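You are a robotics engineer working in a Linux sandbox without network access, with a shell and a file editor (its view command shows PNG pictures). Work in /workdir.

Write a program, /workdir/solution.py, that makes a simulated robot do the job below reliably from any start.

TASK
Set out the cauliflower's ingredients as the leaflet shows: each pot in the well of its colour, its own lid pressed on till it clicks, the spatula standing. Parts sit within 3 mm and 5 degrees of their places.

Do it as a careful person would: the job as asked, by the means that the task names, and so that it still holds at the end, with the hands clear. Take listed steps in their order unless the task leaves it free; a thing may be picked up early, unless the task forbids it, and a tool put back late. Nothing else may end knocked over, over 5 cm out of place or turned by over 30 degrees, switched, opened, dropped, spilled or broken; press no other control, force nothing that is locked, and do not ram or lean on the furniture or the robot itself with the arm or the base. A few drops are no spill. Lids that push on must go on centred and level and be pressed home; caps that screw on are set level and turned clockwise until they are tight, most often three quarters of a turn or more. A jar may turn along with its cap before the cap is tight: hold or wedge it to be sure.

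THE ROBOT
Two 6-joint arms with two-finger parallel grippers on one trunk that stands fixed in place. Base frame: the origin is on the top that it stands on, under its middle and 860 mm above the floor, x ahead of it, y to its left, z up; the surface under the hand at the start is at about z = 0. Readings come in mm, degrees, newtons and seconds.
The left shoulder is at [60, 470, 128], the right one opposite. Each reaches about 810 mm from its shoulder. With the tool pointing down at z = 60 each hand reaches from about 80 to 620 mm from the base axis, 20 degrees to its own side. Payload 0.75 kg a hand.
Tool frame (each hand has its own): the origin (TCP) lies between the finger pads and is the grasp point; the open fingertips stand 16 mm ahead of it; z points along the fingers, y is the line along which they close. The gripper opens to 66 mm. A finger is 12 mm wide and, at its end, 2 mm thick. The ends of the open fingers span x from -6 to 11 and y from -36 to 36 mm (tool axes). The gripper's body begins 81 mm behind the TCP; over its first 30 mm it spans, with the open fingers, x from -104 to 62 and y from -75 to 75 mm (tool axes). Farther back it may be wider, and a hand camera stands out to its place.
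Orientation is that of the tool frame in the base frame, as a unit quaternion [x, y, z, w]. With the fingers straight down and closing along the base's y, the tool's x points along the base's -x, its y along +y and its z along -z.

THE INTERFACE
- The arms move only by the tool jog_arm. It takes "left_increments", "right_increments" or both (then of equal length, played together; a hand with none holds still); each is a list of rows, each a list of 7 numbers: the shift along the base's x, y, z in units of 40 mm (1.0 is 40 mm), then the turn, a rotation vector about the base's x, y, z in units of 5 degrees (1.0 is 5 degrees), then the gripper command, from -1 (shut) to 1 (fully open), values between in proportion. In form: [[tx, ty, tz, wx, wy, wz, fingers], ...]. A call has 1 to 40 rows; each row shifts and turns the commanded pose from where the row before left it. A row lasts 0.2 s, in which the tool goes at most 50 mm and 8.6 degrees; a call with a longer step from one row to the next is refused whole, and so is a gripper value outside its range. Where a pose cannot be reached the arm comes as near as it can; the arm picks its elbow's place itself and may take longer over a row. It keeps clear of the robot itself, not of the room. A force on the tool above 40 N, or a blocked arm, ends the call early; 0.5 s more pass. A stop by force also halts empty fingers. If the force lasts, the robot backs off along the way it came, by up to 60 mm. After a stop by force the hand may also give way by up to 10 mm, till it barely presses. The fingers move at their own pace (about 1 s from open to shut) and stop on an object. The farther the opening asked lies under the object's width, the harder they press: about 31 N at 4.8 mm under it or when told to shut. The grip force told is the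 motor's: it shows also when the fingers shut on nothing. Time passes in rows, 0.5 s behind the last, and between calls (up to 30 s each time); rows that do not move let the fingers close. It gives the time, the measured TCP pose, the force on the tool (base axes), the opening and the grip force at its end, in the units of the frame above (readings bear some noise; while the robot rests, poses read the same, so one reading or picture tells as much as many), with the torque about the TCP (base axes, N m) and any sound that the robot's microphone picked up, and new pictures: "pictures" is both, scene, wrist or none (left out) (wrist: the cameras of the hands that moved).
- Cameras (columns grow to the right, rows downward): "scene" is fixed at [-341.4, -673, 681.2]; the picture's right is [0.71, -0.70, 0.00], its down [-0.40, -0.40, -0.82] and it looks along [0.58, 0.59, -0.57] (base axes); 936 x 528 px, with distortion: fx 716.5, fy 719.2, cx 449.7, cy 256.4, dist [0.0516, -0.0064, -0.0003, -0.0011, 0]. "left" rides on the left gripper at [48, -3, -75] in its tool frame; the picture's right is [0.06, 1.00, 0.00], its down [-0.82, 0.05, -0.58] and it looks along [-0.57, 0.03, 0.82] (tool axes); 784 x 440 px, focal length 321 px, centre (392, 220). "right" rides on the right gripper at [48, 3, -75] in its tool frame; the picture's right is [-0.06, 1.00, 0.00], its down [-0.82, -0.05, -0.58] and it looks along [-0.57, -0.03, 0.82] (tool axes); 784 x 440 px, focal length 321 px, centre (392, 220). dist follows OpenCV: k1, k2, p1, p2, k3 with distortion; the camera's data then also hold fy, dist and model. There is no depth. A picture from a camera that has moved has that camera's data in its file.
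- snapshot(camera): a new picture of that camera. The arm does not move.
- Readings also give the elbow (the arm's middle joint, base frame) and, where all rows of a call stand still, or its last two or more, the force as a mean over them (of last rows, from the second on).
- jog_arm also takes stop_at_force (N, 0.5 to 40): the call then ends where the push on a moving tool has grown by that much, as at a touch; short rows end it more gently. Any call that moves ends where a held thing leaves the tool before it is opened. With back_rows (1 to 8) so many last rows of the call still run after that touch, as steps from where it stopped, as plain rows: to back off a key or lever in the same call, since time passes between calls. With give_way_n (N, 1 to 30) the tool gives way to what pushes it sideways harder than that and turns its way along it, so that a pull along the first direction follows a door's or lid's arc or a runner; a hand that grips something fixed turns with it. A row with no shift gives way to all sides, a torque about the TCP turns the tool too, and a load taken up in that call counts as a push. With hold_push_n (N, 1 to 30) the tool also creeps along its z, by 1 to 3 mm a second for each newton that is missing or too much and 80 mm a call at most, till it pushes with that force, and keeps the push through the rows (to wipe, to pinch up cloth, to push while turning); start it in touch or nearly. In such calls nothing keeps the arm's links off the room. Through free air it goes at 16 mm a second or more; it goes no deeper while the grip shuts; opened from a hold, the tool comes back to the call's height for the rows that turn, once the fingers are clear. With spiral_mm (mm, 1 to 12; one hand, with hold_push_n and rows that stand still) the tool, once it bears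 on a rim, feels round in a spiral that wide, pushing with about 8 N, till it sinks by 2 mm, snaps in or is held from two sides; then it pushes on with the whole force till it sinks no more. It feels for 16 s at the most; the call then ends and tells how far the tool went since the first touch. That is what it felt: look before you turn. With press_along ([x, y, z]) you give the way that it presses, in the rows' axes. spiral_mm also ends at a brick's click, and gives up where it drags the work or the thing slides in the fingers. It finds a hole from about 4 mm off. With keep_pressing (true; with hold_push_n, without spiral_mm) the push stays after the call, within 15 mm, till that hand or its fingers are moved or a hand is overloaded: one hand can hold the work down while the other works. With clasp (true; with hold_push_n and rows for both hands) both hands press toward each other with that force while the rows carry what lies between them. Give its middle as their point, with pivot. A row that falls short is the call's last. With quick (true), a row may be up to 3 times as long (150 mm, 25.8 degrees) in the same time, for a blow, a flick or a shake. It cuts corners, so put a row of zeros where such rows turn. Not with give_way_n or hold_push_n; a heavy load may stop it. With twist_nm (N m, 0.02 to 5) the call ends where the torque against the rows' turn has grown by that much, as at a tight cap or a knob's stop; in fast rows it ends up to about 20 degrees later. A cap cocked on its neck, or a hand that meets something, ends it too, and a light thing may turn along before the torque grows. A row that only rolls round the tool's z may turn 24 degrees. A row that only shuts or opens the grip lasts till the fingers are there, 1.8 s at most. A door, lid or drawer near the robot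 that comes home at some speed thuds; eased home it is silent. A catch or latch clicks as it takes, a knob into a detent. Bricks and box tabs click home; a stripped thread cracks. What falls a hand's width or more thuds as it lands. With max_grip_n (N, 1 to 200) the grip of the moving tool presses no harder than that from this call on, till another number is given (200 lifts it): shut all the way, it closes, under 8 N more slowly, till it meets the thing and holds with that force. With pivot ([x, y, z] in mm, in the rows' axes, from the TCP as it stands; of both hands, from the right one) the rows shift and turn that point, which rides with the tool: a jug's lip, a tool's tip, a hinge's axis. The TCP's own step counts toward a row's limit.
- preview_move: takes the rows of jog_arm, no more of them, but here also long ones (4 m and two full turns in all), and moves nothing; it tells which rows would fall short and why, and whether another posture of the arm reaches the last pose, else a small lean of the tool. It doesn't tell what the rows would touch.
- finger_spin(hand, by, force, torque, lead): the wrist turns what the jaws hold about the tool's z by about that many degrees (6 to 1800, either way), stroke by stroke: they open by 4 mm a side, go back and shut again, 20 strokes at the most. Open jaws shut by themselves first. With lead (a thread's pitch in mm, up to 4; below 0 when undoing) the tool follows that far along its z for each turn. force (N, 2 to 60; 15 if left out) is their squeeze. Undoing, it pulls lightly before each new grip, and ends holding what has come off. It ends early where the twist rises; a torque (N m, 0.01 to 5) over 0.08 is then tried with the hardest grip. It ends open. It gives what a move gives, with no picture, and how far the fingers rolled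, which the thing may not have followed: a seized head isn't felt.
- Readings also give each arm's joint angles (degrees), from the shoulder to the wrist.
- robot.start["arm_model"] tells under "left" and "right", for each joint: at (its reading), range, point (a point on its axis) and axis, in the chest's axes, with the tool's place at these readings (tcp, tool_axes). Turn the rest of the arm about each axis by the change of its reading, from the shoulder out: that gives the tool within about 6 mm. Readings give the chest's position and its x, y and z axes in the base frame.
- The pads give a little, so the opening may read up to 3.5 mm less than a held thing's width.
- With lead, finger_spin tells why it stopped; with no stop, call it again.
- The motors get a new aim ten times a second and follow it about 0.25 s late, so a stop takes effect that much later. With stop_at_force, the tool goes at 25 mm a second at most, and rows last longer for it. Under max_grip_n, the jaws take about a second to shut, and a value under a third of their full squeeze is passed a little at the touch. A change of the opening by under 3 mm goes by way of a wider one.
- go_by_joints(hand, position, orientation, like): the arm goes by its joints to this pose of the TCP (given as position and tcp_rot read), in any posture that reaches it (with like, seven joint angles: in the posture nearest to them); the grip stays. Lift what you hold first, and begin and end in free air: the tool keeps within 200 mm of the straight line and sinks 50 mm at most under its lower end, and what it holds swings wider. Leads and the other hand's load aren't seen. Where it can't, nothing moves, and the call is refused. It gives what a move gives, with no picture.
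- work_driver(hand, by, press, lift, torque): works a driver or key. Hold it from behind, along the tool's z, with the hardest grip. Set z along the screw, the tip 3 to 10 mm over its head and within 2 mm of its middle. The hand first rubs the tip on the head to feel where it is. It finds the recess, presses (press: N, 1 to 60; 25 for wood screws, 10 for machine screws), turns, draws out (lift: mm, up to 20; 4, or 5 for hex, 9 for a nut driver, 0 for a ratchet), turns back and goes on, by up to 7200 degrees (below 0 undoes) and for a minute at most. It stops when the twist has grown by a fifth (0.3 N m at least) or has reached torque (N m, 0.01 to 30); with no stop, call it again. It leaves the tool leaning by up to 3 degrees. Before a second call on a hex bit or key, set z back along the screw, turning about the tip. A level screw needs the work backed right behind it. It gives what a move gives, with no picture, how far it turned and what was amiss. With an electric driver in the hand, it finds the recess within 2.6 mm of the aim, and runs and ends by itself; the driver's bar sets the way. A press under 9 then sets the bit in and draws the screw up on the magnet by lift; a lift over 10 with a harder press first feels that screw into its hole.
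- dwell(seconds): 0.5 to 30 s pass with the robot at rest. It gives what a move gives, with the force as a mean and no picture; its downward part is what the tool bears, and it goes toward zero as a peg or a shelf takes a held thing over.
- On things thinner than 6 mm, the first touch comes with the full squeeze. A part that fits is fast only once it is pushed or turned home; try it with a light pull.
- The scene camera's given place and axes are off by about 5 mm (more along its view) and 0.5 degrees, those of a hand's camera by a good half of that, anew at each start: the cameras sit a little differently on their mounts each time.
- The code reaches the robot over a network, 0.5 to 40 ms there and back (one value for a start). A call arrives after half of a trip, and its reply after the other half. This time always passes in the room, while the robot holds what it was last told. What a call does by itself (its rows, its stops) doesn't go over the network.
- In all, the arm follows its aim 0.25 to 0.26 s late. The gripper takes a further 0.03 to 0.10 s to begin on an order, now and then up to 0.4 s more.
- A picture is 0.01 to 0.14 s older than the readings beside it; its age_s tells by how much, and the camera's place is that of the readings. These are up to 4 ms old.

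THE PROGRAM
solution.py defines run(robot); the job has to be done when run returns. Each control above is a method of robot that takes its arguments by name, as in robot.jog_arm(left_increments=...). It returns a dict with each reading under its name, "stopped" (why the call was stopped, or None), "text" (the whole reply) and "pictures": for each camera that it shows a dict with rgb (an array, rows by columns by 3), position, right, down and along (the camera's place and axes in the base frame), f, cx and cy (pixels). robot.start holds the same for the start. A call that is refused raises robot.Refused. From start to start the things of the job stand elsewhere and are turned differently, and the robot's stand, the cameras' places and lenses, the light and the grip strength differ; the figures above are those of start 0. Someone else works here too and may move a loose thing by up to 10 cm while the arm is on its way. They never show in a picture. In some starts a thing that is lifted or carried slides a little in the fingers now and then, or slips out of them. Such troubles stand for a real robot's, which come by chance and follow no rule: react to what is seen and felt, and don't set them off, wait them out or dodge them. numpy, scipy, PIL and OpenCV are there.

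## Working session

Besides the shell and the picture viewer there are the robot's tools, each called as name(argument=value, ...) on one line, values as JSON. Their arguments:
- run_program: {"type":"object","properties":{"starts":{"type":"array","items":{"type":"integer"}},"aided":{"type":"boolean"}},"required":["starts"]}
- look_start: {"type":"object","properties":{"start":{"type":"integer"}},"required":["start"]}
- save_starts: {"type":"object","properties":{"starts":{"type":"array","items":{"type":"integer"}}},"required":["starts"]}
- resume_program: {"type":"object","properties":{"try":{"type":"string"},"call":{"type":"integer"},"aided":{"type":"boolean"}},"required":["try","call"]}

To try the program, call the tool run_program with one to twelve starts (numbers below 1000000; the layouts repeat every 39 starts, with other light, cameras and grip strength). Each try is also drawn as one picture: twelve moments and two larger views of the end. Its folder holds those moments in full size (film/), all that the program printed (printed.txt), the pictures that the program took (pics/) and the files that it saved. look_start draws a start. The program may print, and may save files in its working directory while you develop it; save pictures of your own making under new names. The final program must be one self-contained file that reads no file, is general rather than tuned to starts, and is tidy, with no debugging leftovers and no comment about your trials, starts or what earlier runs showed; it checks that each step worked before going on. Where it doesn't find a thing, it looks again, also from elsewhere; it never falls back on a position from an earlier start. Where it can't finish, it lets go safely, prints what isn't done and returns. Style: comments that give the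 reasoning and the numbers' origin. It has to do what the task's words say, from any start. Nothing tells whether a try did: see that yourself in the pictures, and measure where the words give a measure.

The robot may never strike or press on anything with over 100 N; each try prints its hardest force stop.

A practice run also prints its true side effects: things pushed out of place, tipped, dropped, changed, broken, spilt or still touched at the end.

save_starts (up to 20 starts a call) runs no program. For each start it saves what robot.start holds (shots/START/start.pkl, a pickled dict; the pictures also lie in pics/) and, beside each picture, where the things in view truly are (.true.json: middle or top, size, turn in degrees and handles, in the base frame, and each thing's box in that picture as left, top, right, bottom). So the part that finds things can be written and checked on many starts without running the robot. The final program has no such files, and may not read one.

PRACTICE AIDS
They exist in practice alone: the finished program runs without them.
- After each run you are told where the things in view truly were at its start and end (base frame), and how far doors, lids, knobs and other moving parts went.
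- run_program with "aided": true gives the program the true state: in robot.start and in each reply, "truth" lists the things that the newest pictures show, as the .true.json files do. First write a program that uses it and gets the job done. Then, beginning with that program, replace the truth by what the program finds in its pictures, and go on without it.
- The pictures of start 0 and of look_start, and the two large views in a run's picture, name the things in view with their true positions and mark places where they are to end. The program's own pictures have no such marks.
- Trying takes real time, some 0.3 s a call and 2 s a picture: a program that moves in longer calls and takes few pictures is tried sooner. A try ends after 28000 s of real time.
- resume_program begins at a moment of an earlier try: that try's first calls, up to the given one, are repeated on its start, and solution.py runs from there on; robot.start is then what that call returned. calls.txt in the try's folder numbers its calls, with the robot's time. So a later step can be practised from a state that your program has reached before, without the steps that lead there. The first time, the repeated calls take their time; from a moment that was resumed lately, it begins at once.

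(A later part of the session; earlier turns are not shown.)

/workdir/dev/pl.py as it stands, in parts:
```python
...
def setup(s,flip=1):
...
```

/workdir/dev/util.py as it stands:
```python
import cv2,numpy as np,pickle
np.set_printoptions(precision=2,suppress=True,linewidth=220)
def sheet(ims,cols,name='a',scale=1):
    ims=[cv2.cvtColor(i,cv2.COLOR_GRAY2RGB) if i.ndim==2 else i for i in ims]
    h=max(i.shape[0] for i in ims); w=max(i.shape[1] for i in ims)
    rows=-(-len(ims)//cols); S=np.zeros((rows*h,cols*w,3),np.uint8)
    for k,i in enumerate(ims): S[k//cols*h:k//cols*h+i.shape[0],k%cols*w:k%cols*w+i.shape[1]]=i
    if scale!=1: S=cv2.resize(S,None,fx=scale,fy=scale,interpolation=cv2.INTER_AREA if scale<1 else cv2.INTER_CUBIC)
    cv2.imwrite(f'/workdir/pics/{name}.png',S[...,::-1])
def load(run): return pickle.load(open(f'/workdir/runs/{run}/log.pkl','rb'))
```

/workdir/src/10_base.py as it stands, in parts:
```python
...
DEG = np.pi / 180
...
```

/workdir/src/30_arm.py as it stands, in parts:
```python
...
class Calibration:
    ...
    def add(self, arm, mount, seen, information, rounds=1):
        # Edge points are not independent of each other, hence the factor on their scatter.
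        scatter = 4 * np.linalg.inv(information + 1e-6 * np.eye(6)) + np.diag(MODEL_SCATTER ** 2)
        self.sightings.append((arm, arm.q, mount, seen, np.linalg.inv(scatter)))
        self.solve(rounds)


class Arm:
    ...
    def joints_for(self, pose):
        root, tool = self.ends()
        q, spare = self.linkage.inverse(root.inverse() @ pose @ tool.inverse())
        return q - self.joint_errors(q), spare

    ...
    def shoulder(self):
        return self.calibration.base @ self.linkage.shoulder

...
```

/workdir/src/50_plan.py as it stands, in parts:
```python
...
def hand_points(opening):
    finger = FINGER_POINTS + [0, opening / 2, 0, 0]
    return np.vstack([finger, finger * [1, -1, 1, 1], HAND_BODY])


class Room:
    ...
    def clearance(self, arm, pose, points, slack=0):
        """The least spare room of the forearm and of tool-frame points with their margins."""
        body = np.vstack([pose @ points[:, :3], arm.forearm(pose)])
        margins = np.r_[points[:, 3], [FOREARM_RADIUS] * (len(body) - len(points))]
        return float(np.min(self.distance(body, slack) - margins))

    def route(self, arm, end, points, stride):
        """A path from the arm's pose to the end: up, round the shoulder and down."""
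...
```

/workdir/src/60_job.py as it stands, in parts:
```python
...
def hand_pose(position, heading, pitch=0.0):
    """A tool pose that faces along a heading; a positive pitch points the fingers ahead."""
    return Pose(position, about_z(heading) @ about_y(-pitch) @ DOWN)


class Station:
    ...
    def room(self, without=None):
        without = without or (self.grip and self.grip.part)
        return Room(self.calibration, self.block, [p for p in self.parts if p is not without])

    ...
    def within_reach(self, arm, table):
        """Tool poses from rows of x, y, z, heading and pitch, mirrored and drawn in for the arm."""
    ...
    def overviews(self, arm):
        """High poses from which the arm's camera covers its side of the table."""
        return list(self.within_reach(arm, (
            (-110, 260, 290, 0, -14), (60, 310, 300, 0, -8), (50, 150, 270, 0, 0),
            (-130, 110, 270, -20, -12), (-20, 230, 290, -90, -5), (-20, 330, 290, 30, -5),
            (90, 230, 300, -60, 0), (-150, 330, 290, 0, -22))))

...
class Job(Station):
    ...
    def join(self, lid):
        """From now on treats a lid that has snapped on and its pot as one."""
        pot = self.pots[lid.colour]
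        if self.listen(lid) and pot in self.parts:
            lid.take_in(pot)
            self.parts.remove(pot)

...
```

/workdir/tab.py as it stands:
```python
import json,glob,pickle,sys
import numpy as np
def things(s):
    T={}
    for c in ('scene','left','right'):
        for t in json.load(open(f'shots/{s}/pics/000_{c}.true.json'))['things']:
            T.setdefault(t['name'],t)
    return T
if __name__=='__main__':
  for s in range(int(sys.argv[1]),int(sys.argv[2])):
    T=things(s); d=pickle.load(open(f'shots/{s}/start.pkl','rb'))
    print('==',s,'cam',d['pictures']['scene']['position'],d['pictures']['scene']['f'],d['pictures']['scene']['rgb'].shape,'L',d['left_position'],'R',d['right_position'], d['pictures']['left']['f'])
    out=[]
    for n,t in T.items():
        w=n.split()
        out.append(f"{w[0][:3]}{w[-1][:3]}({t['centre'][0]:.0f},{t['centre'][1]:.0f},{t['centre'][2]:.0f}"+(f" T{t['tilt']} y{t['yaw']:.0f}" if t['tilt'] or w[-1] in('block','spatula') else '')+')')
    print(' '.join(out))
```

```bash
cd /workdir; sed -n 1,300p src/60_job.py
```

```text
# --------------------------------------------------------------------------------------- job


def hand_pose(position, heading, pitch=0.0):
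    """A tool pose that faces along a heading; a positive pitch points the fingers ahead."""
    return Pose(position, about_z(heading) @ about_y(-pitch) @ DOWN)


class Station:
    """The robot's knowledge of the table, and the moves and looks that keep it up to date."""

    def __init__(self, robot):
        self.calibration, self.block, self.sounds = Calibration(), Block(), []
        self.arms = [Arm(robot, side, self.calibration, self.sounds) for side in ("left", "right")]
        self.pots = {colour: Round(self.block, "pot", colour) for colour in COLOURS}
        self.lids = {colour: Round(self.block, "lid", colour) for colour in COLOURS}
        self.parts = [*self.pots.values(), *self.lids.values(), Spatula(self.block)]    # in the leaflet's order
        self.parts[-1].last_seen = upright([*HOLDER[:2], BOARD[2] + SPATULA_LENGTH])    # to keep clear of
        self.grip = None        # the hold on the part that is being carried
        self.working = None     # the arm that is out over the table

    # ---- getting about

    def room(self, without=None):
        without = without or (self.grip and self.grip.part)
        return Room(self.calibration, self.block, [p for p in self.parts if p is not without])

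    def parking(self, arm):
        """High up and straight ahead of the arm's own shoulder, out of the other's way."""
        shoulder = arm.linkage.shoulder
        return self.calibration.base @ hand_pose([shoulder[0] + 220, 0.9 * shoulder[1], 330], 0)

    def park(self):
        if self.working:
            self.travel(self.working, self.parking(self.working), picture=False)
        self.working = None

    def travel(self, arm, end, picture=True):
        if self.working is not arm:
            self.park()
        self.working, arm.local = arm, np.zeros(6)
        points = hand_points(arm.width if self.grip else max(arm.width, arm.opening))
        if self.grip:
            points = np.vstack([points, with_margin(self.grip.held @ self.grip.part.shape, 1)])
        path = self.room().route(arm, end, points, 22 if self.grip else 34)
        arm.follow(path, rest=2 * picture, picture=picture)

    def look(self, arm):
        """The hand camera's view, its pose made exact on whatever rings it shows."""
        view, carried = arm.view(), self.grip and self.grip.part
        hidden = [p.pose @ p.shape for p in self.parts if p.pose and p is not carried]
        if carried:
            hidden.append(arm.pose_at(arm.q) @ self.grip.held @ carried.shape)
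        for again in (False, True):
            pose, information, count, due = fit_rings(view, self.block, 1.5 * MODEL_SCATTER, hidden, (6, 3, 2))
            agrees = count > 0.6 * due and length(pose.p - view.pose.p) < 4
            if agrees or again or due < 2.5 or not self.follow_block(view, hidden):
                break
        view.pose = pose
        if agrees and count > 2.5:
            self.calibration.add(arm, view.mount, view.pose, information)
        arm.local = arm.pose_at(arm.q).step_to(view.pose @ view.mount.inverse())
        keep_view(self, arm, view, (count, due))  #dbg
        return view

    def follow_block(self, view, hidden):
        """Finds the block anew after it has been shifted on the board; whether that worked."""
        starts = [self.block.pose]
        seen = find_block(view)
        if seen:
            starts.append(level(view.pose @ seen.inverse()))
        for start in starts:
            trial = Block(start)
            pose, _, count, due = fit_rings(view, trial, [10, 10, 0.5, 0.002, 0.002, 0.05], hidden, (20, 12, 6, 3, 2))
            if count > max(2, 0.7 * due):
                shift = level(view.pose @ pose.inverse() @ start) @ self.block.pose.inverse()
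                note("BLOCK MOVED", shift.p, rotvec(shift.R) / DEG)  #dbg
                self.block.pose = shift @ self.block.pose
                for part in self.parts:
                    if part.placed:
                        part.pose = shift @ part.pose
                return True
        return False

    # ---- calibration

    def sight_block(self, arm):
        """Takes a picture with an arm that is not calibrated yet, and learns from the rings."""
        calibration, view = self.calibration, arm.view()
        seen = find_block(view)
        if seen is None and not any(s[0] is arm for s in calibration.sightings):
            return None
        if not calibration.sightings:
            turn = level(seen @ view.pose.inverse()).R
            calibration.base = Pose((seen.p - turn @ view.pose.p) * [1, 1, 0], turn)
        view.pose = seen or view.pose
        view.pose, information, count, due = fit_rings(view, self.block, [6] * 3 + [2 * DEG] * 3,
                                                       reaches=(14, 8, 4, 2, 2))
        keep_view(self, arm, view, (count, due))  #dbg
        if count < 3:
            return None
        calibration.add(arm, view.mount, view.pose, information, rounds=3)
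        return view

    def find_station(self, arm):
        """Looks for the block from high up, where nothing can be in the way."""
        side = np.sign(arm.linkage.shoulder[1])
        for x, y, heading, pitch in ((230, 130, 0, -8), (190, 200, -25, 0), (300, 100, 0, -8),
                                     (200, 100, -45, 0), (260, 280, 0, -10), (170, 140, 0, -12)):
            end = self.calibration.base @ hand_pose([x, side * y, 290], side * heading * DEG, pitch * DEG)
            arm.follow(arm.arc(arm.pose, end, 34), rest=2, picture=True)
            view = self.sight_block(arm)
            if view:
                return view
        raise Trouble("the block is not to be seen")

    def within_reach(self, arm, table):
        """Tool poses from rows of x, y, z, heading and pitch, mirrored and drawn in for the arm."""
        side = np.sign(arm.linkage.shoulder[1])
        for x, y, z, heading, pitch in table:
            pose = hand_pose([x, side * y, z], side * heading * DEG, pitch * DEG)
            inward = 15 * unit((arm.shoulder - pose.p) * [1, 1, 0]) - 3 * EZ
            for k in range(15):
                if arm.ease(pose + k * inward) > 2 * DEG:
                    yield pose + k * inward
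                    break

    def calibrate(self, arm):
        """Finds the arm's errors, its camera's colour cast, and its fingers in the picture."""
        self.park()
        self.working = arm
        views = [self.find_station(arm)]
        for pose in self.within_reach(arm, (        # postures that differ in every joint
                (-60, 20, 215, -25, 14), (-25, 120, 190, -80, 10), (-10, 60, 170, 15, 0),
                (-110, 40, 140, -20, 28), (-70, 130, 130, -50, 0), (0, 90, 230, -10, -8),
                (-90, 90, 200, -40, 12), (-40, 150, 220, -60, 8))):
            if len(views) < 6:
                self.travel(arm, pose)
                views += filter(None, [self.sight_block(arm)])
        casts = [c for c in (colour_cast(v, self.block) for v in views) if c is not None]
        if len(casts) < 3:
            raise Trouble("too few sights of the block to calibrate on")
        arm.balance[:] = np.exp(np.median(casts, 0))
        # In the mean of the pictures the fingers stay sharp and the background evens out.
        picture = dict(rgb=np.mean([v.rgb for v in views], 0), f=views[0].focal,
                       cx=views[0].centre[0], cy=views[0].centre[1])
        mount = views[-1].mount
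        place = fit_fingers(View(picture, mount, arm.balance), arm.width)
        if place is None:
            raise Trouble("the fingers are not to be made out")
        arm.camera_shift = place - mount.p
        self.calibration.sightings = [(a, q, m + arm.camera_shift * (a is arm), *rest)
                                      for a, q, m, *rest in self.calibration.sightings]
        self.calibration.solve(3)
        note("calibrated", arm.side, len(views), arm.camera_shift, arm.balance, arm.figures[:8] / DEG)  #dbg

    # ---- finding things

    def overviews(self, arm):
        """High poses from which the arm's camera covers its side of the table."""
        return list(self.within_reach(arm, (
            (-110, 260, 290, 0, -14), (60, 310, 300, 0, -8), (50, 150, 270, 0, 0),
            (-130, 110, 270, -20, -12), (-20, 230, 290, -90, -5), (-20, 330, 290, 30, -5),
            (90, 230, 300, -60, 0), (-150, 330, 290, 0, -22))))

    def register(self, views, colours):
        """Notes where the views show loose parts of these colours. Gives those that they show."""
        seen = []
        for colour in colours:
            for part, (merit, pose) in detect(self.parts, colour, views).items():
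                note("found", part.name, merit, part.middle(pose), pose.axis)  #dbg
                if merit > 0.55 or part.pose is None:
                    part.pose = pose
                    part.sightings = [v for v in views if part.in_sight(v) > 0.7][-3:]
                    seen.append(part)
        return seen

    def rise(self, arm):
        """Takes an arm from wherever it starts straight up, and then to its parking place."""
        arm.anchor()
        high = arm.pose + EZ * max(0, 300 - arm.pose.p[2])
        arm.follow(arm.line(arm.pose, high, 34) + arm.arc(high, self.parking(arm), 34), rest=0)

    def survey(self, arm, views):
        """Has an arm look over its side of the table, and adds its views to the list."""
        for pose in self.overviews(arm)[:4]:
            self.travel(arm, pose)
            views.append(self.look(arm))

    def search(self, part):
        """Looks for a part where it was last seen, and then over the whole table."""
        last = part.last_seen.p if part.last_seen else EY * (300 if part.kind == "pot" else -300)
        stands = [(arm, pose) for arm in sorted(self.arms, key=lambda a: length(a.shoulder - last))
                  for pose in sorted(self.overviews(arm), key=lambda p: length(p.p - last))]
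        if part.last_seen:
            stands.insert(0, self.viewpoint(last * [1, 1, 0] + 30 * EZ, 0, 270))
        views, best = [], 0
        for arm, stand in stands:
            arm.opening = FULL_OPENING
            self.travel(arm, stand)
            views = views[-2:] + [self.look(arm)]
            merit, pose = detect(self.parts, part.colour, views).get(part, (0, None))
            note("search", part.name, merit, pose and (part.middle(pose), pose.axis))  #dbg
            if merit > best:
                best, found = merit, (pose, [v for v in views if part.in_sight(v, pose) > 0.7])
            if best > 0.52:     # a fainter likeness is followed up only if nothing better shows
                break
        if not best:
            part.attempts += 2      # all has been looked at, so there is little hope in repeating it
            raise Trouble(f"the {part.name} is not to be found")
        part.pose, part.sightings = found

    def viewpoint(self, point, swing, distance=175, along=EZ):
        """An arm and a clear pose from which its camera sees a point, roughly along an axis."""
        room, points, choices = self.room(), hand_points(FULL_OPENING), []
        for arm, turn, pitch, away in product(self.arms, np.arange(-120, 121, 30) * DEG,
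                                              np.array([0, 15, 30, -12, -25]) * DEG, (175, 215, 270)):
            hand = hand_pose(point, arm.bearing(point) + turn, pitch)
            # The point is to lie on the camera's ray that passes just beyond the fingertips.
            eye = hand.R @ unit(np.array([0.42, 0, -0.9]))
            cost = (abs(turn - swing) + 1.5 * abs(pitch) + abs(away - distance) / 100
                    + length(point - arm.shoulder) / 200 + 0.2 * (arm is not self.working)
                    + 6 * ramp(abs(eye @ along), 0.6, 0.2))
            choices.append((cost, arm, hand + (away * eye - hand.R @ arm.mounts[-1].p)))
        for _, arm, hand in sorted(choices, key=lambda c: c[0]):
            if arm.ease(hand) > 2 * DEG and room.clearance(arm, hand, points) > 8:
                return arm, hand
        raise Trouble("no arm can get a look at that place")

    def look_at(self, *where):
        arm, hand = self.viewpoint(*where)
        arm.opening = FULL_OPENING
        self.travel(arm, hand)
        return self.look(arm)

    def locate(self, part):
        """Brings the part's pose up to date from near, wherever it has got to."""
        doubted = False
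        for swing in np.array([0, 60, -60, 30, -30, 0]) * DEG:
            if part.pose is None:
                self.search(part)
            # Only a look at one of its ends tells which way round a toppled pot lies.
            along = part.pose.axis if swing and part.kind == "pot" else EZ
            view = self.look_at(part.pose @ (-part.patch[1] * EZ), swing, 175, along)
            refit = part.fit([view], part.pose, 4, 0.1, 4)
            stayed = part.merit([view], refit) > 0.45 and length(refit.p - part.pose.p) < 8
            views = part.sightings[-3:] + [view] if stayed else [view]
            merit, pose = detect(self.parts, part.colour, views).get(part, (0, None))
            if merit < 0.5 and stayed and part.belief(views, refit) > merit:
                merit, pose = part.belief(views, refit), refit
            note("locate", part.name, merit, len(views), pose and (part.middle(pose), pose.axis), part.paint_shown(view))  #dbg
            if merit < 0.5 and not stayed and not doubted and part.paint_shown(view) > 0.2:
                doubted = True      # its paint is still there, and one view may just be poor
            elif merit < 0.42:
                doubted = False
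                part.lose()
            else:
                part.pose, part.sightings = pose, views
                self.keep_track(view, part)
                # A part that does not stand flat is seen from two sides before it is believed.
                if merit > 0.5 and (pose.axis[2] > 0.999 or (swing and len(views) > 1)):
                    return
        if part.pose is None:
            raise Trouble(f"the {part.name} cannot be made out")

    def keep_track(self, view, near):
        """Notices loose parts about another one that are not, or no longer, where they were."""
        gone = {p.colour for p in self.parts if not p.placed and (
            p.pose is None or p.in_sight(view) > 0.9 and length(p.pose.p - near.pose.p) < 160
            and p.merit([view], p.fit([view], p.pose, 3, 0.05, 3)) < 0.35)}
        self.register([view], gone - {near.colour})


class Job(Station):
    """The handling of the parts."""

    def settle(self, arm, goal, tolerance, tip=np.zeros(3), way=EZ):
        """Brings a point of the tool to its goal in free air, within a tolerance sideways."""
        slant = arm.slant(goal, way)
        for _ in range(3):
            arm.follow(arm.line(arm.pose, goal + slant, 10) + [goal + slant * share for share in (1, 0.5, 0)])
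            miss = arm.pose @ tip - goal @ tip
            note("  settle", about_z(-arm.bearing(goal.p)) @ miss)  #dbg
            if length(miss * [1, 1, 0.4]) < tolerance:
                break

    def listen(self, part=None):
        """Whether the lid being fitted is fast. It snaps as it takes and pops if it is wrenched
        loose again, so the last sound counts. A pop at another time puts every lid in doubt."""
        if self.sounds and part and part.kind == "lid":
            part.snapped = self.sounds[-1] != "pop"
        elif "pop" in self.sounds:
            for lid in self.lids.values():
                lid.snapped = lid.placed = False
        self.sounds.clear()
        return bool(part and part.snapped)

    # ---- taking hold

    def pick(self, grip, pose):
```

```bash
cd /workdir; sed -n 300,600p src/60_job.py; cat src/90_run.py; cat dev/pl.py
```

```text
    def pick(self, grip, pose):
        """Takes hold of the part, which is known to within a few millimetres to have this pose."""
        arm, part, hand = grip.arm, grip.part, grip.hand(pose)
        room, points, back = self.room(part), hand_points(FULL_OPENING), retreat(hand)
        height = next((h for h in (45, 35, 28) if arm.ease(hand + h * back) > 0
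                       and room.clearance(arm, hand + h * back, points) > 3), 22)
        arm.opening = grip.opening
        self.travel(arm, hand + height * back)
        view = self.look(arm)
        flat = pose.axis[2] > 0.9999 and part.kind != "spatula"
        pose = part.fit(part.sightings[-2:] + [view], pose, np.array([3, 3, 0.4 if flat else 3]),
                        1e-3 if flat else 0.06, 3)
        if flat:
            pose = part.fit([view], pose, np.array([2, 2, 0.1]), 1e-3, 1)
        note("hover", part.name, part.merit([view], pose), pose.p - part.pose.p, pose.axis)  #dbg
        if part.merit([view], pose) < 0.33 + 0.15 * ramp(length(pose.p - part.pose.p), 1.5, 4):
            part.lose()
            self.register([view], [part.colour])
            raise Trouble(f"the {part.name} is no longer where it was")
        part.pose, hand = pose, grip.hand(pose)
        aimed = hand.p
        self.settle(arm, hand + 19 * back, 1.8, way=back)
        for again in (False, True):
            arm.follow(arm.line(arm.pose, hand, 7), free=False)
            miss = arm.pose.p - aimed
            note("at grasp", about_z(-arm.bearing(hand.p)) @ miss, arm.pose.step_to(hand)[3:] / DEG)  #dbg
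            if length(miss) > 5:
                raise Trouble(f"the fingers did not get down round the {part.name}")
            if length(miss) < 2 or again:
                break
            hand = hand + -0.7 * miss
            arm.follow(arm.line(arm.pose, hand + 12 * back, 7), rest=0)
        part.handled, part.sightings = True, []
        arm.set_fingers(0.0)
        note("gripped", arm.width, arm.reply[arm.side + "_gripper_force"], arm.pose.step_to(hand)[:3])  #dbg
        if not -5 < arm.width - grip.width < 2:     # the pads give by up to 3.5 mm
            raise Trouble(f"the fingers did not close on the {part.name}")
        held = arm.pose.inverse() @ pose
        held.p[1] -= (arm.pose.inverse() @ aimed)[1]    # the fingers centre it and turn it square
        grip.held = Pose(held.p, turn_onto(held.axis, held.axis * [1, 0, 1]) @ held.R)
        self.grip = grip

    def measure_hold(self, end):
        """Looks how the part sits in the fingers, and whether it can still be set down so."""
        grip, arm, part = self.grip, self.grip.arm, self.grip.part
        if arm.width < grip.width - 6:
            raise Trouble(f"the {part.name} has slipped out")
        view = self.look(arm)
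        view.pose = view.mount
        merit, held = part.fit_held(view, grip.held)
        note("hold", merit, held.p, "moved", held.p - grip.held.p, angle(held.axis, grip.held.axis) / DEG, grip.arm.width)  #dbg
        if merit > 0.35:
            grip.held = held
        hand = grip.hand(end)
        if arm.ease(hand) < -3 * DEG or self.room().clearance(arm, hand, hand_points(grip.opening)) < -3:
            raise Trouble(f"the {part.name} has slid too far in the fingers")

    # ---- putting in place

    def lower(self, grip, goal, above, push):
        """Lowers the part to a height above its goal and pushes; gives the height reached."""
        arm, hand = grip.arm, grip.hand(goal + above * EZ)
        path = arm.line(arm.pose, hand, 4) if arm.pose.p[2] - hand.p[2] > 3 else []
        arm.follow(path + [hand], free=False, push=np.r_[np.zeros(len(path)), push])
        now = arm.pose @ grip.held
        note("  lower %g %gN" % (above, push), now @ (-grip.part.height * EZ) - goal @ (-grip.part.height * EZ), now.axis[:2] / DEG, np.array(arm.reply[arm.side + "_force"]))  #dbg
        return now.p[2] - goal.p[2]

    def lift(self, arm, height, picture=False):
        arm.relax()
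        arm.follow(arm.line(arm.pose, arm.pose + height * EZ, 6), rest=2, picture=picture)

    def fit_in(self, end):
        """Lowers the held part into its well, or a lid into its pot, pushes it home and lets go."""
        grip, arm, part = self.grip, self.grip.arm, self.grip.part
        self.travel(arm, grip.hand(end + (part.entry + 16) * EZ))
        self.listen()
        pot = self.pots[part.colour] if part.height == LID_HEIGHT else None
        # If the aim that was measured fails twice, the places round it are tried.
        for offset in [np.zeros(3)] * 2 + list(1.5 * spokes(EZ, 4)):
            self.measure_hold(end)
            goal = Pose(part.home.p + offset, end.R)
            if pot:     # it has some play in its well
                goal = goal + np.clip(pot.pose.p - pot.home.p, -WELL_PLAY, WELL_PLAY) * [1, 1, 0]
            self.settle(arm, grip.hand(goal + (part.entry + 4) * EZ), 0.9, grip.held @ (-part.height * EZ))
            # A light probe first: on the rim the part stays at its entry depth.
            height = self.lower(grip, goal, max(part.entry - 7, 0), 2)
            if height < part.entry - 2.5:
                for push in (6, 10) if pot else (3, 8):     # much more slides it in the fingers
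                    if height > -4 and not (self.listen(part) if pot else height < 0.8):
                        height = self.lower(grip, goal, 0, push)
                if pot and height < -4:
                    pot.lose()
                    raise Trouble(f"the {pot.name} is not under its lid")
                if height < 4:      # a lid that is in is never lifted again: its pot may come along
                    return self.release(goal, 6)
            self.lift(arm, part.entry + 14 - height, picture=True)
        raise Trouble(f"the {part.name} does not go in")

    def put_down(self, end):
        """Sets the held part down on a free spot."""
        grip, arm = self.grip, self.grip.arm
        self.travel(arm, grip.hand(end + 20 * EZ))
        self.measure_hold(end)
        self.settle(arm, grip.hand(end + 5 * EZ), 2.0)
        self.lower(grip, end, 0, 2)
        self.release(end, 8)

    def release(self, pose, room):
        """Takes the load off, opens each finger by some millimetres and backs away."""
        arm, part = self.grip.arm, self.grip.part
        arm.relax()
        part.pose, opening, self.grip = pose, min(self.grip.width + 2 * room, FULL_OPENING), None
        arm.set_fingers(opening)
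        arm.follow(arm.line(arm.pose, arm.pose + 32 * retreat(arm.pose), 10), rest=2, picture=True)

    def press(self, lid):
        """Presses a lid that lies in its pot home with the shut fingertips, harder and harder."""
        touches = Planner(self.arms, self.room(lid), lid).picks(lid.home, Planner.FITTING, Touch)
        if not touches:
            raise Trouble(f"no way to press the {lid.name}")
        _, touch, goal = touches[0]
        touch.arm.opening = touch.opening
        self.travel(touch.arm, touch.hand(goal + 25 * EZ))
        self.look(touch.arm)
        self.settle(touch.arm, touch.hand(goal + 8 * EZ), 1.5)
        self.listen(lid)
        for push in (6, 12, 18, 24):    # with the joints' friction that reads just short of a stop
            height = self.lower(touch, goal, 0, push)
            if self.sounds or height < -4:
                break
        else:       # a lid that is right down and stays silent under all that had snapped before
            lid.snapped = height < 1
        self.lift(touch.arm, 30)

    # ---- checking

    def shown_in_place(self, part, views):
        """Whether the views show the part in its place, well within the task's 3 mm and 5 degrees."""
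        near = part.kind != "spatula"       # the fingers may still be round it
        pose = part.fit(views, part.pose, 1.5, 0.04, 2.5, held=near)
        merit, (distance, turn) = part.merit(views, pose, held=near), part.miss(pose)
        note("check", part.name, len(views), merit, distance, turn / DEG, pose.p - part.home.p, pose.axis[:2] / DEG)  #dbg
        if merit < (0.55 if part.kind == "lid" else 0.4):
            return False
        part.pose = pose
        return distance < 2.3 and turn < 3.5 * DEG

    def verify(self, part, views=()):
        """Looks from up to three more sides until the part is seen to be in its place.

        One view can't tell how the tall spatula leans along its line of sight, so that takes two.
        """
        views, tall = list(views), part.kind == "spatula"
        for swing in (None, 70 * DEG, 0, -70 * DEG) if views else (0, 70 * DEG, -70 * DEG):
            if swing is not None:
                views.append(self.look_at(part.home @ (-part.patch[1] * EZ), swing, 215))
            if len(views) > tall and self.shown_in_place(part, views[-1 - tall:]):
                return True
        return False

    def finish(self, part, views=()):
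        """Decides whether the part is in its place; a lid that lies there is first pressed home."""
        def close():
            distance, turn = part.miss(part.pose)
            return distance < 4.5 and turn < 8 * DEG

        part.placed = close() and self.verify(part, views)
        if part.kind == "lid":
            if not (self.listen(part) and part.placed) and close():
                part.placed = False
                self.press(part)
                part.placed = self.verify(part) and self.listen(part)
            if not part.placed:
                self.join(part)
        return part.placed

    def join(self, lid):
        """From now on treats a lid that has snapped on and its pot as one."""
        pot = self.pots[lid.colour]
        if self.listen(lid) and pot in self.parts:
            lid.take_in(pot)
            self.parts.remove(pot)

    def inspect(self):
        """Looks once more at all that has been placed; what is not right counts as loose again."""
        self.listen()
        for part in self.parts:
            if part.placed and not (part.kind == "pot" and self.lids[part.colour].placed):
                part.placed = self.verify(part)

    # ---- the whole

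    def carry(self, part):
        """One carry: to the part's place if the hand can do that, else a stage on the way."""
        self.locate(part)
        if part.handled and self.finish(part):
            return
        if part.height == LID_HEIGHT and part.tried and part.miss(part.pose)[0] > 60:
            pot = self.pots[part.colour]    # the last try may have upset it
            pot.placed = self.verify(pot)
            if not pot.placed:
                return
        grip, start, end, into_well = Planner(self.arms, self.room(part), part).plan()
        note("plan", part.name, grip.arm.side, grip.pitch / DEG, grip.hand(start).p, grip.hand(start).axis, grip.hand(end).p, grip.hand(end).axis, into_well)  #dbg
        part.tried += [grip.hand(start), grip.hand(end)]
        self.pick(grip, start)
        if into_well:
            self.fit_in(end)
            self.finish(part, [self.look(grip.arm)])
        else:
            self.put_down(end)
            del part.tried[-2:]

    def let_go(self, at_once):
        """Sets down what is still held, and gets the open hand clear."""
        arm, grip = self.working, self.grip
        arm.relax()
        if grip and arm.width > grip.width / 2:
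            part, pose = grip.part, arm.pose @ grip.held
            offset = pose.p - part.home.p
            seated = length(offset[:2]) < 4 and -4 < offset[2] < part.entry - 2.5
            if not (at_once or seated or abs(part.gaps(pose).min()) < 2):
                self.lift(arm, 25)
                arm.anchor()
                if part.kind == "lid":
                    self.join(part)
                planner = Planner([arm], self.room(), part)
                for spot in planner.standing(arm.pose.p):
                    end = grip.best_turn(planner.room, spot)[1]
                    if end:
                        return self.put_down(end)
            self.release(pose, 6)
        else:
            if grip:
                grip.part.pose, self.grip = grip.part.resting((arm.pose @ grip.held).p, EZ), None
                grip.part.lose()
            arm.set_fingers(max(arm.opening, min(arm.width + 12, FULL_OPENING)))
            if arm.pose.p[2] < 150:
                arm.follow(arm.line(arm.pose, arm.pose + 40 * retreat(arm.pose), 10), free=False)
        arm.anchor()

    def attempt(self, step, *arguments):
        """Does a step; if that fails, says why and frees the hand. Gives whether it worked."""
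        try:
            step(*arguments)
            return True
        except Trouble as trouble:
            print("Trouble:", trouble)
            note("TROUBLE", trouble)  #dbg
        for at_once in (False, False, True) if self.working else ():
            try:
                self.let_go(at_once)
                break
            except Trouble as trouble:
                print("Trouble in letting go:", trouble)
                note("TROUBLE2", trouble)  #dbg
        return False

    def insist(self, step, *arguments):
        return any(self.attempt(step, *arguments) for _ in range(3))

    def prepare(self):
        """Calibrates both arms and finds the parts. Gives whether the work can begin."""
        if not all(self.insist(self.rise, arm) for arm in self.arms):
            return False
        views = []
        for arm in self.arms:
            if not self.insist(self.calibrate, arm):
                return False
            self.attempt(self.survey, arm, views)
        self.register(views, WELLS)
        return True

    def next_part(self):
        """The first part in the leaflet's order that is still loose and worth another attempt."""
        return next((p for p in self.parts if not p.placed and p.attempts < 12
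                     and (p.kind != "lid" or self.pots[p.colour].placed)), None)

    def assemble(self):
        for _ in range(4):
            while part := self.next_part():
                part.attempts += 1
                self.attempt(self.carry, part)
            if self.attempt(self.inspect) and not self.next_part():
                break


def run(robot):
    job = Job(robot)
    if job.prepare():
        job.assemble()
    job.insist(job.park)
    undone = [part.name for part in job.parts if not part.placed]
    print("Not done: " + ", ".join(undone) if undone else "All parts are in their places.")
"""offline planning harness"""
import sys; sys.path.insert(0,'/workdir/dev'); sys.path.insert(0,'/workdir')
from vw import *
import json
def things(s):
    T={}
    for c in ('scene','left','right'):
        for t in json.load(open(f'/workdir/shots/{s}/pics/000_{c}.true.json'))['things']: T.setdefault(t['name'],t)
    return T
class Fake:
    class Refused(Exception): pass
    def __init__(s,n): s.start=pickle.load(open(f'/workdir/shots/{n}/start.pkl','rb'))
def _allows(arm,pose):
    pose=pose+4*unit((arm.shoulder-pose.p)*[1,1,0]); P=pose@hand_points(66)[:,:3]; r=np.linalg.norm((P-arm.shoulder)[:,:2],axis=1)
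    return min(outside(r-106,P[:,2]-80).min(),outside(r-52,P[:,2]-135).min())>0
Arm.allows=_allows
def setup(s,flip=1):
    T=things(s); job=Job(Fake(s))
    sp=[t for n,t in T.items() if 'spatula' in n][0]; o=np.r_[np.array(sp['centre'][:2])-HOLDER[:2],0]
    job.calibration.base=Pose(-o); job.origin=o
    for arm in job.arms: arm.mount(job.arms[0].robot.start['pictures'][arm.side])
    for n,t in T.items():
        w=n.split()
        for p in job.parts:
            if p.name==w[0]+' '+w[-1]:
                c=np.array(t['centre'])-o; a=t['tilt']*DEG
                ax=np.array([np.sin(a)*np.sign(c[0])*(flip if a>1.3 else 1),0,np.cos(a)])
                p.pose=upright(c+ax*p.height/2,ax) if p.kind!='spatula' else Pose(c+62.5*EZ,about_z(np.pi/2))
    return job
def chain(job,p,limit=4):
    out=[]; keep=p.pose
    try:
        for _ in range(limit):
            grip,a,b,done=Planner(job.arms,job.room(p),p).plan(); out.append((grip,a,b)); p.pose=b
            if done and length(b.p-p.home.p)<1 and p.miss(b)[1]<.05: return out
    except Trouble: return None
    finally: p.pose=keep
if __name__=='__main__':
    from multiprocessing import Pool
    def one(s):
        res=[]
        for flip in (1,-1):
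            job=setup(s,flip)
            if flip<0 and not any(p.pose and abs(p.pose.axis[2])<.3 for p in job.parts): continue
            for p in job.parts:
                if p.pose is not None:
                    ch=chain(job,p)
                    if not ch: res.append('FAIL %s %s flip %d'%(p.name,(p.middle()+job.origin).round().tolist(),flip))
                    elif len(ch)>1 and abs(p.pose.axis[2])>.3: res.append('%s x%d'%(p.name,len(ch)))
                p.pose=p.home
        return s,res
    with Pool(2) as pool:
        for s,r in pool.imap(one,[int(a) for a in sys.argv[1:]] or range(39)):
            if r: print(s,'; '.join(sorted(set(r))))
```

```bash
cd /workdir; cut -c1-200 runs/019_start20/notes.txt | head -40; echo; grep -n "TROUBLE\|plan " runs/019_start17/notes.txt | cut -c1-200 | head -50; cat dev/dbg.py
```

```text
[10 28s] calibrated left 6 [ 0.31 -0.94 2.34] [0.91 1. 1.09] [ 0. -0.06 -0.37 -0.48 0.29 1.16 0.12 0.08]
[19 58s] TROUBLE no clear way for the arm
[27 80s] TROUBLE no clear way for the arm
[35 103s] TROUBLE no clear way for the arm
[39 111s] end real 227 cpu 5

19:[29 97s] plan purple pot left 16.00 [171.65 278.65 38.55] [ 0.26 -0.09 -0.96] [ 48.34 -116.59 70.52] [ 0.14 -0.24 -0.96] True
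22:[30 99s] TROUBLE the purple pot is no longer where it was
24:[35 106s] plan purple pot left 16.00 [210.23 313.09 38.59] [ 0.27 -0.05 -0.96] [ 48.18 -116.66 70.52] [ 0.07 -0.27 -0.96] True
37:[49 138s] plan teal pot left 0.00 [105.06 349.39 49.93] [-0. -0. -1.] [ 49.5 -46.6 70. ] [-0. 0. -1.] True
49:[62 166s] plan yellow pot left 0.00 [-88.83 199.61 50.09] [-0. 0. -1.] [50.12 29.88 70. ] [-0. 0. -1.] True
61:[75 193s] plan orange pot left 24.00 [151.97 118.61 44.8 ] [ 0.06 -0.07 -1. ] [ 47.64 112.36 70.53] [ 0.29 -0.29 -0.91] True
75:[91 222s] plan green pot left 0.00 [ 50.71 222.59 49.62] [-0. 0. -1.] [-38.5 -77.6 70. ] [-0. 0. -1.] True
98:[115 256s] plan red pot left 0.00 [-80.86 408.15 49.46] [ 0. -0. -1.] [-38.5 -6.6 70. ] [-0. 0. -1.] True
114:[132 283s] plan blue pot left 0.00 [-114.51 316.09 49.58] [-0. -0. -1.] [-38.5 72.4 70. ] [-0. 0. -1.] True
127:[147 313s] plan purple lid right 0.00 [ -52.77 -220.15 34.35] [ 0. 0. -1.] [ 50.47 -113.53 88.5 ] [-0. -0. -1.] True
146:[169 355s] plan teal lid right 8.00 [ 168.65 -333.49 23.47] [ 0.14 -0.02 -0.99] [ 48.97 -42.32 88.88] [ 0.07 0.12 -0.99] True
164:[187 384s] plan yellow lid right 24.00 [-117.4 -359.06 34.5 ] [ 0.38 0.14 -0.91] [47.36 30.89 88.97] [ 0.2 0.35 -0.91] True
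177:[200 412s] plan orange lid left 24.00 [-164.62 -214.9 22.75] [ 0.26 -0.31 -0.91] [ 47.1 112.9 88.97] [ 0.29 -0.29 -0.91] True
178:[201 417s] TROUBLE no clear way for the arm
193:[222 497s] plan orange lid left 24.00 [-164.52 -214.87 22.73] [ 0.26 -0.31 -0.91] [ 47.67 113.23 88.97] [ 0.11 -0.39 -0.91] True
194:[222 497s] TROUBLE no clear way for the arm
211:[245 584s] plan orange pot left 0.00 [ 50.22 110.7 71.64] [-0.01 0.03 -1. ] [ 49.5 109.4 70. ] [-0. 0. -1.] True
231:[268 646s] plan orange pot left 0.00 [ 50.83 112.57 71.83] [-0. 0.03 -1. ] [ 50.9 111.22 70. ] [-0. 0. -1.] True
256:[298 741s] plan orange lid left 24.00 [-164.65 -214.79 22.82] [ 0.26 -0.31 -0.91] [ 46.77 112.33 88.97] [ 0.39 -0.11 -0.91] True
257:[298 741s] TROUBLE no clear way for the arm
260:[305 760s] plan orange lid left 24.00 [-164.7 -214.81 22.9 ] [ 0.26 -0.31 -0.91] [ 46.77 111.67 88.97] [ 0.39 0.11 -0.91] True
261:[305 760s] TROUBLE no clear way for the arm
266:[314 788s] plan orange lid left 24.00 [-164.69 -214.74 22.82] [ 0.26 -0.31 -0.91] [ 48.33 113.23 88.97] [-0.11 -0.39 -0.91] True
267:[314 788s] TROUBLE no clear way for the arm
272:[323 816s] plan orange lid left 24.00 [-164.67 -214.75 22.79] [ 0.26 -0.31 -0.91] [ 47.1 112.9 88.97] [ 0.29 -0.29 -0.91] True
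273:[323 816s] TROUBLE no clear way for the arm
278:[332 845s] plan orange lid left 24.00 [-164.67 -214.75 22.79] [ 0.26 -0.31 -0.91] [ 47.67 113.23 88.97] [ 0.11 -0.39 -0.91] True
279:[332 845s] TROUBLE no clear way for the arm
282:[338 861s] plan green lid right -8.00 [ 145.86 -238.06 30.99] [-0.49 -0.03 -0.87] [-37.5 -70.67 87.91] [-0.07 -0.12 -0.99] True
298:[356 900s] plan red lid right 8.00 [ -89.79 -294.02 34.88] [ 0.09 0.11 -0.99] [-39.03 -2.32 88.88] [ 0.07 0.12 -0.99] True
311:[369 927s] plan blue lid right 24.00 [ -43.4 -388.69 34.82] [ 0.41 -0. -0.91] [-40.33 73.77 88.97] [ 0.11 0.39 -0.91] True
329:[392 978s] plan pink spatula right 0.00 [ 85.07 -367.19 130.8 ] [-0. 0.01 -1. ] [ -45. -129. 151.] [-0. -0. -1.] True


import pickle, time, traceback
np.set_printoptions(precision=2, suppress=True, linewidth=400)
_LOG = open("notes.txt", "w"); _VIEWS = open("views.pkl", "wb"); _MOVES = open("moves.pkl", "wb"); _STATE = dict(calls=0, t=0, truth={})
def _fmt(a):
    if isinstance(a, (float, np.floating)): return "%.2f" % a
    if isinstance(a, tuple): return " ".join(map(_fmt, a))
    return " ".join(str(a).split())
def note(*a):
    print("[%d %.0fs]" % (_STATE["calls"], _STATE["t"]), *map(_fmt, a), file=_LOG, flush=True)
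def keep_move(arm, q, before, free, rest, rows, run):
    pickle.dump(dict(call=_STATE["calls"], t=_STATE["t"], side=arm.side, goal=q, before=before, q=arm.q, free=free, rest=rest, rows=rows, run=run, drag=arm.drag, trim=arm.trim.copy(), cmd=arm.linkage.inverse(arm.aim)[0], levers=arm.levers(q), held=arm.opening == 0), _MOVES); _MOVES.flush()
def keep_view(job, arm, view, count):
    _STATE["job"] = job
    pickle.dump(dict(call=_STATE["calls"], side=arm.side, pose=(view.pose.p, view.pose.R), mount=(view.mount.p, view.mount.R), width=arm.width, balance=arm.balance.copy(), count=count,
        png=cv2.imencode(".png", arm.picture["rgb"])[1], f=(arm.picture["f"], arm.picture["cx"], arm.picture["cy"]), truth=arm.reply.get("truth"), base=(job.calibration.base.p, job.calibration.base.R),
        held=job.grip and (job.grip.part.name, job.grip.held.p, job.grip.held.R), block=(job.block.pose.p, job.block.pose.R), local=arm.local, handled=[p.name for p in job.parts if p.handled],
        parts={p.name: (p.pose.p, p.pose.R, p.placed) for p in job.parts if p.pose is not None}), _VIEWS); _VIEWS.flush()
class _Spy:
    def __init__(s, robot): s._r = robot; s.start = robot.start; s.Refused = robot.Refused
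    def __getattr__(s, n):
        def f(*a, **k):
            r = getattr(s._r, n)(*a, **k); _STATE["calls"] += 1; _STATE["t"] = r.get("time", _STATE["t"])
            if _STATE["t"] > 1500: raise RuntimeError("dev time cap")
            odd = [l for l in r["text"].split("\n") if not l.startswith(("time", "left_", "right_", "chest", "left joints", "right joints", "pictures", "truth", "stops so far", "taken"))]
            if odd: note("  >>", [l[:130] for l in odd])
            return r
        return f
_run = run
def run(robot):
    t = time.time(); c = time.process_time()
    try: _run(_Spy(robot))
    except Exception: note(traceback.format_exc()[-900:]); print(traceback.format_exc()[-400:])
    note("end", "real %.0f cpu %.0f" % (time.time() - t, time.process_time() - c))
```

```bash
cd /workdir; python3 tab.py 2>/dev/null | head -50 | cut -c1-220
```

```text
(no output)
```

```bash
cd /workdir; cat > dev/rt.py <<'EOF'
"""offline check of routes: calibration poses, overviews, picks and fits on all layouts"""
import sys; sys.path.insert(0,'/workdir/dev')
from pl import *
def put(arm,pose): arm.q=arm.joints_for(pose)[0]
def go(job,arm,end,points=None,stride=34):
    path=job.room().route(arm,end,hand_points(66) if points is None else points,stride); put(arm,end); return path
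if __name__=='__main__':
    seen=set()
    for s in range(39):
        job=setup(s); key=tuple((job.origin[:2]/10).round())
        if key in seen: continue
        seen.add(key)
        for p in job.parts[:-1]: p.pose=None
        out=[]
        for arm in job.arms:
            side=np.sign(arm.linkage.shoulder[1])
            put(arm,job.calibration.base@hand_pose([230,side*130,290],0,-8*DEG))
            for k,pose in enumerate(list(job.within_reach(arm,((-60, 20, 215, -25, 14), (-25, 120, 190, -80, 10), (-10, 60, 170, 15, 0),(-110, 40, 140, -20, 28), (-70, 130, 130, -50, 0), (0, 90, 230, -10, -8),(-90, 90, 200, -40, 12), (-40, 150, 220, -60, 8))))+job.overviews(arm)):
                c=job.room().clearance(arm,pose,hand_points(66))
                try: go(job,arm,pose); ok=''
                except Trouble: ok='NOROUTE'
                if ok or c<8: out.append('%s%d:%.0f%s'%(arm.side[0],k,c,ok))
        print(s,job.origin.round(),' '.join(out))
EOF
python3 dev/rt.py
```

```text
0 [270.   0.   0.] 
1 [320.  50.   0.] 
2 [220.   0.   0.] l3:-30 r3:-30
5 [320. -50.   0.] 
9 [320.   0.   0.] 
20 [270. 100.   0.] r3:-6NOROUTE
```

```bash
cd /workdir; grep -n "red lid" runs/019_start34/notes.txt | cut -c1-200 | head -40; awk '/plan red lid/{f=1} f' runs/019_start34/notes.txt | head -60 | cut -c1-220
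```

```text
14:[25 76s] found red lid 0.82 [-149.77 -341.58 8.28] [ 0. -0. 1.]
235:[263 589s] locate red lid 0.84 3 [-150.03 -341.43 8.49] [ 0. -0. 1.] 0.39
252:[279 589s] plan red lid right -24.00 [-143.38 -337.59 20.62] [-0.35 -0.2 -0.91] [ -22.06 -202.91 32.13] [-0.16 -0.38 -0.91] False
253:[280 593s] hover red lid 0.84 [-0.08 0.27 0.1 ] [ 0. -0. 1.]
257:[284 598s] TROUBLE the fingers did not get down round the red lid
258:[289 606s] locate red lid 0.85 4 [-150.02 -341.38 8.45] [0. 0. 1.] 0.40
279:[309 619s] plan red lid right -24.00 [-143.37 -337.55 20.58] [-0.35 -0.2 -0.91] [ -17.91 -212.94 32.13] [-0.38 0.16 -0.91] False
280:[310 624s] hover red lid 0.88 [-0.15 -0. -0.51] [0. 0. 1.]
285:[319 637s] locate red lid 0.88 4 [-150.04 -341.33 8.48] [ 0. -0. 1.] 0.38
308:[341 650s] plan red lid right -24.00 [-143.4 -337.5 20.61] [-0.35 -0.2 -0.91] [ -22.06 -202.91 32.13] [-0.16 -0.38 -0.91] False
309:[342 654s] hover red lid 0.89 [ 0.25 -0.08 -0.53] [0. 0. 1.]
314:[351 667s] locate red lid 0.91 4 [-150.09 -341.29 7.72] [0. 0. 1.] 0.40
323:[360 705s] locate red lid 0.89 4 [-149.95 -341.23 7.87] [0. 0. 1.] 0.38
341:[377 718s] TROUBLE no way to take the red lid from where it is
342:[381 725s] locate red lid 0.90 4 [-149.84 -341.19 7.79] [0. 0. 1.] 0.40
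360:[398 738s] TROUBLE no way to take the red lid from where it is
361:[402 746s] locate red lid 0.90 4 [-149.82 -341.26 7.76] [0. 0. 1.] 0.41
370:[411 783s] locate red lid 0.92 4 [-149.69 -341.26 7.84] [0. 0. 1.] 0.39
379:[420 822s] locate red lid 0.91 4 [-149.64 -341.27 7.92] [0. 0. 1.] 0.39
395:[435 834s] TROUBLE no way to take the red lid from where it is
396:[439 842s] locate red lid 0.92 4 [-149.63 -341.29 7.94] [0. 0. 1.] 0.39
412:[454 854s] TROUBLE no way to take the red lid from where it is
413:[458 862s] locate red lid 0.93 4 [-149.54 -341.25 7.86] [0. 0. 1.] 0.40
422:[467 900s] locate red lid 0.92 4 [-149.52 -341.25 7.83] [0. 0. 1.] 0.39
440:[484 913s] TROUBLE no way to take the red lid from where it is
[279 589s] plan red lid right -24.00 [-143.38 -337.59 20.62] [-0.35 -0.2 -0.91] [ -22.06 -202.91 32.13] [-0.16 -0.38 -0.91] False
[280 593s] hover red lid 0.84 [-0.08 0.27 0.1 ] [ 0. -0. 1.]
[281 595s] settle [-0.79 -0.24 -0.45]
[282 596s] at grasp [-0.38 -0.98 2.16] [ 0.25 -0.05 0.21]
[284 598s] at grasp [ 3.89 -2.39 5.92] [ 0.23 0.38 -0.04]
[284 598s] TROUBLE the fingers did not get down round the red lid
[289 606s] locate red lid 0.85 4 [-150.02 -341.38 8.45] [0. 0. 1.] 0.40
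[290 610s] check red pot 1 0.64 2.77 3.54 [-0.38 -0.41 2.1 ] [3.29 1.29]
[291 613s] check red pot 1 0.64 4.63 4.11 [ 0.72 -0.94 3.98] [1.52 3.82]
[292 619s] check red pot 1 0.63 2.14 1.70 [-0.8 0.32 1.6 ] [1.69 0.24]
[293 619s] >> ['right hand would fall short: row 1, 2 (row 1: joint 6 at its end (1 is at the shoulder); short by 72.0 mm and 43.0 degrees; no cle']
[294 619s] >> ["right hand would fall short: row 2 (row 2: the arm would meet the robot's body; short by 14.0 mm and 0.0 degrees; no clear posture"]
[295 619s] >> ['right hand would fall short: row 1, 2 (row 1: joint 6 at its end (1 is at the shoulder); short by 72.0 mm and 43.0 degrees; no cle']
[296 619s] >> ["right hand would fall short: row 2 (row 2: the arm would meet the robot's body; short by 14.0 mm and 0.0 degrees; no clear posture"]
[297 619s] >> ["right hand would fall short: row 2 (row 2: the arm would meet the robot's body; short by 6.0 mm and 0.0 degrees; no clear posture "]
[298 619s] >> ["right hand would fall short: row 2 (row 2: the arm would meet the robot's body; short by 9.0 mm and 0.0 degrees; no clear posture "]
[299 619s] >> ['every row is in reach']
[300 619s] >> ["right hand would fall short: row 2 (row 2: the arm would meet the robot's body; short by 21.0 mm and 0.0 degrees; no clear posture"]
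[301 619s] >> ["right hand would fall short: row 2 (row 2: the arm would meet the robot's body; short by 14.0 mm and 0.0 degrees; no clear posture"]
[302 619s] >> ['right hand would fall short: row 1, 2 (row 1: joint 6 at its end (1 is at the shoulder); short by 65.0 mm and 39.0 degrees; no cle']
[303 619s] >> ["right hand would fall short: row 2 (row 2: the arm would meet the robot's body; short by 11.0 mm and 0.0 degrees; no clear posture"]
[304 619s] >> ["right hand would fall short: row 2 (row 2: the arm would meet the robot's body; short by 16.0 mm and 0.0 degrees; no clear posture"]
[305 619s] >> ["right hand would fall short: row 2 (row 2: the arm would meet the robot's body; short by 8.0 mm and 0.0 degrees; no clear posture "]
[306 619s] >> ['right hand would fall short: row 1, 2 (row 1: joint 6 at its end (1 is at the shoulder); short by 59.0 mm and 35.0 degrees; anothe']
[307 619s] >> ["right hand would fall short: row 2 (row 2: the arm would meet the robot's body; short by 6.0 mm and 0.0 degrees; no clear posture "]
[308 619s] >> ["right hand would fall short: row 2 (row 2: the arm would meet the robot's body; short by 17.0 mm and 0.0 degrees; no clear posture"]
[309 619s] >> ["right hand would fall short: row 2 (row 2: the arm would meet the robot's body; short by 15.0 mm and 0.0 degrees; no clear posture"]
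[309 619s] plan red lid right -24.00 [-143.37 -337.55 20.58] [-0.35 -0.2 -0.91] [ -17.91 -212.94 32.13] [-0.38 0.16 -0.91] False
[310 624s] hover red lid 0.88 [-0.15 -0. -0.51] [0. 0. 1.]
[311 626s] settle [0.79 0.03 0.34]
[312 627s] at grasp [ 0.85 -0.23 2.76] [-0.32 0.05 0.11]
[314 629s] >> ['stopped in row 3 (right hand): the force on the tool passed its limit at 41 N (the readings are from after the stop); the commande']
[314 629s] TROUBLE the right arm fell short: stopped in row 3 (right hand): the force on the tool passed its limit at 41 N (the readings are from after the stop); the commanded pose is now the measured one
[319 637s] locate red lid 0.88 4 [-150.04 -341.33 8.48] [ 0. -0. 1.] 0.38
[320 640s] check red pot 1 0.65 2.90 3.23 [-0.39 -0.51 2.32] [3.05 1.06]
[321 644s] check red pot 1 0.70 4.18 2.87 [ 0.8 -0.91 3.63] [0.32 2.85]
[322 650s] check red pot 1 0.65 2.25 1.91 [-0.83 0.35 1.65] [1.89 0.28]
[323 650s] >> ["right hand would fall short: row 2 (row 2: the arm would meet the robot's body; short by 21.0 mm and 0.0 degrees; no clear posture"]
[324 650s] >> ['right hand would fall short: row 1, 2 (row 1: joint 6 at its end (1 is at the shoulder); short by 72.0 mm and 43.0 degrees; no cle']
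[325 650s] >> ["right hand would fall short: row 2 (row 2: the arm would meet the robot's body; short by 15.0 mm and 0.0 degrees; no clear posture"]
[326 650s] >> ["right hand would fall short: row 2 (row 2: the arm would meet the robot's body; short by 21.0 mm and 0.0 degrees; no clear posture"]
[327 650s] >> ['right hand would fall short: row 1, 2 (row 1: joint 6 at its end (1 is at the shoulder); short by 72.0 mm and 43.0 degrees; no cle']
[328 650s] >> ["right hand would fall short: row 2 (row 2: the arm would meet the robot's body; short by 15.0 mm and 0.0 degrees; no clear posture"]
[329 650s] >> ["right hand would fall short: row 2 (row 2: the arm would meet the robot's body; short by 8.0 mm and 0.0 degrees; no clear posture "]
[330 650s] >> ["right hand would fall short: row 2 (row 2: the arm would meet the robot's body; short by 9.0 mm and 0.0 degrees; no clear posture "]
[331 650s] >> ['every row is in reach']
[332 650s] >> ["right hand would fall short: row 2 (row 2: the arm would meet the robot's body; short by 22.0 mm and 0.0 degrees; no clear posture"]
[333 650s] >> ["right hand would fall short: row 2 (row 2: the arm would meet the robot's body; short by 14.0 mm and 0.0 degrees; no clear posture"]
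[334 650s] >> ['right hand would fall short: row 1, 2 (row 1: joint 6 at its end (1 is at the shoulder); short by 65.0 mm and 39.0 degrees; no cle']
[335 650s] >> ["right hand would fall short: row 2 (row 2: the arm would meet the robot's body; short by 12.0 mm and 0.0 degrees; no clear posture"]
[336 650s] >> ["right hand would fall short: row 2 (row 2: the arm would meet the robot's body; short by 18.0 mm and 0.0 degrees; no clear posture"]
[337 650s] >> ["right hand would fall short: row 2 (row 2: the arm would meet the robot's body; short by 9.0 mm and 0.0 degrees; no clear posture "]
[338 650s] >> ['right hand would fall short: row 1, 2 (row 1: joint 6 at its end (1 is at the shoulder); short by 60.0 mm and 36.0 degrees; anothe']
[339 650s] >> ["right hand would fall short: row 2 (row 2: the arm would meet the robot's body; short by 6.0 mm and 0.0 degrees; no clear posture "]
[340 650s] >> ["right hand would fall short: row 2 (row 2: the arm would meet the robot's body; short by 18.0 mm and 0.0 degrees; no clear posture"]
[341 650s] >> ["right hand would fall short: row 2 (row 2: the arm would meet the robot's body; short by 15.0 mm and 0.0 degrees; no clear posture"]
[341 650s] plan red lid right -24.00 [-143.4 -337.5 20.61] [-0.35 -0.2 -0.91] [ -22.06 -202.91 32.13] [-0.16 -0.38 -0.91] False
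[342 654s] hover red lid 0.89 [ 0.25 -0.08 -0.53] [0. 0. 1.]
[343 656s] settle [-0.24 -1.22 -0.28]
[344 658s] at grasp [ 0.26 -1.09 3.35] [ 0.07 0.09 -0.15]
```

```bash
cd /workdir; ls runs/019_start34 runs/019_start34/film | head -30; sed -n '280,286p;310,315p;342,347p' runs/019_start34/calls.txt | cut -c1-260; python3 dev/vw.py 019_start34 280,310 2 1
```

```text
runs/019_start34:
calls.txt
film
film.png
moves.pkl
notes.txt
pics
printed.txt
solution.py
views.pkl

runs/019_start34/film:
00_0s.png
01_40s.png
02_68s.png
03_129s.png
04_187s.png
05_238s.png
06_333s.png
07_415s.png
08_575s.png
09_796s.png
10_888s.png
11_1041s.png
280 593.1 s jog_arm
281 594.9 s jog_arm
282 596.2 s jog_arm
283 597.1 s jog_arm
284 598.5 s jog_arm
285 599.4 s jog_arm
286 600.7 s jog_arm
310 623.7 s jog_arm
311 625.5 s jog_arm
312 626.8 s jog_arm
313 627.8 s jog_arm
314 629.3 s jog_arm
315 630.2 s jog_arm
342 654.5 s jog_arm
343 656.3 s jog_arm
344 657.6 s jog_arm
345 658.4 s jog_arm
346 659.8 s jog_arm
347 660.7 s jog_arm
```

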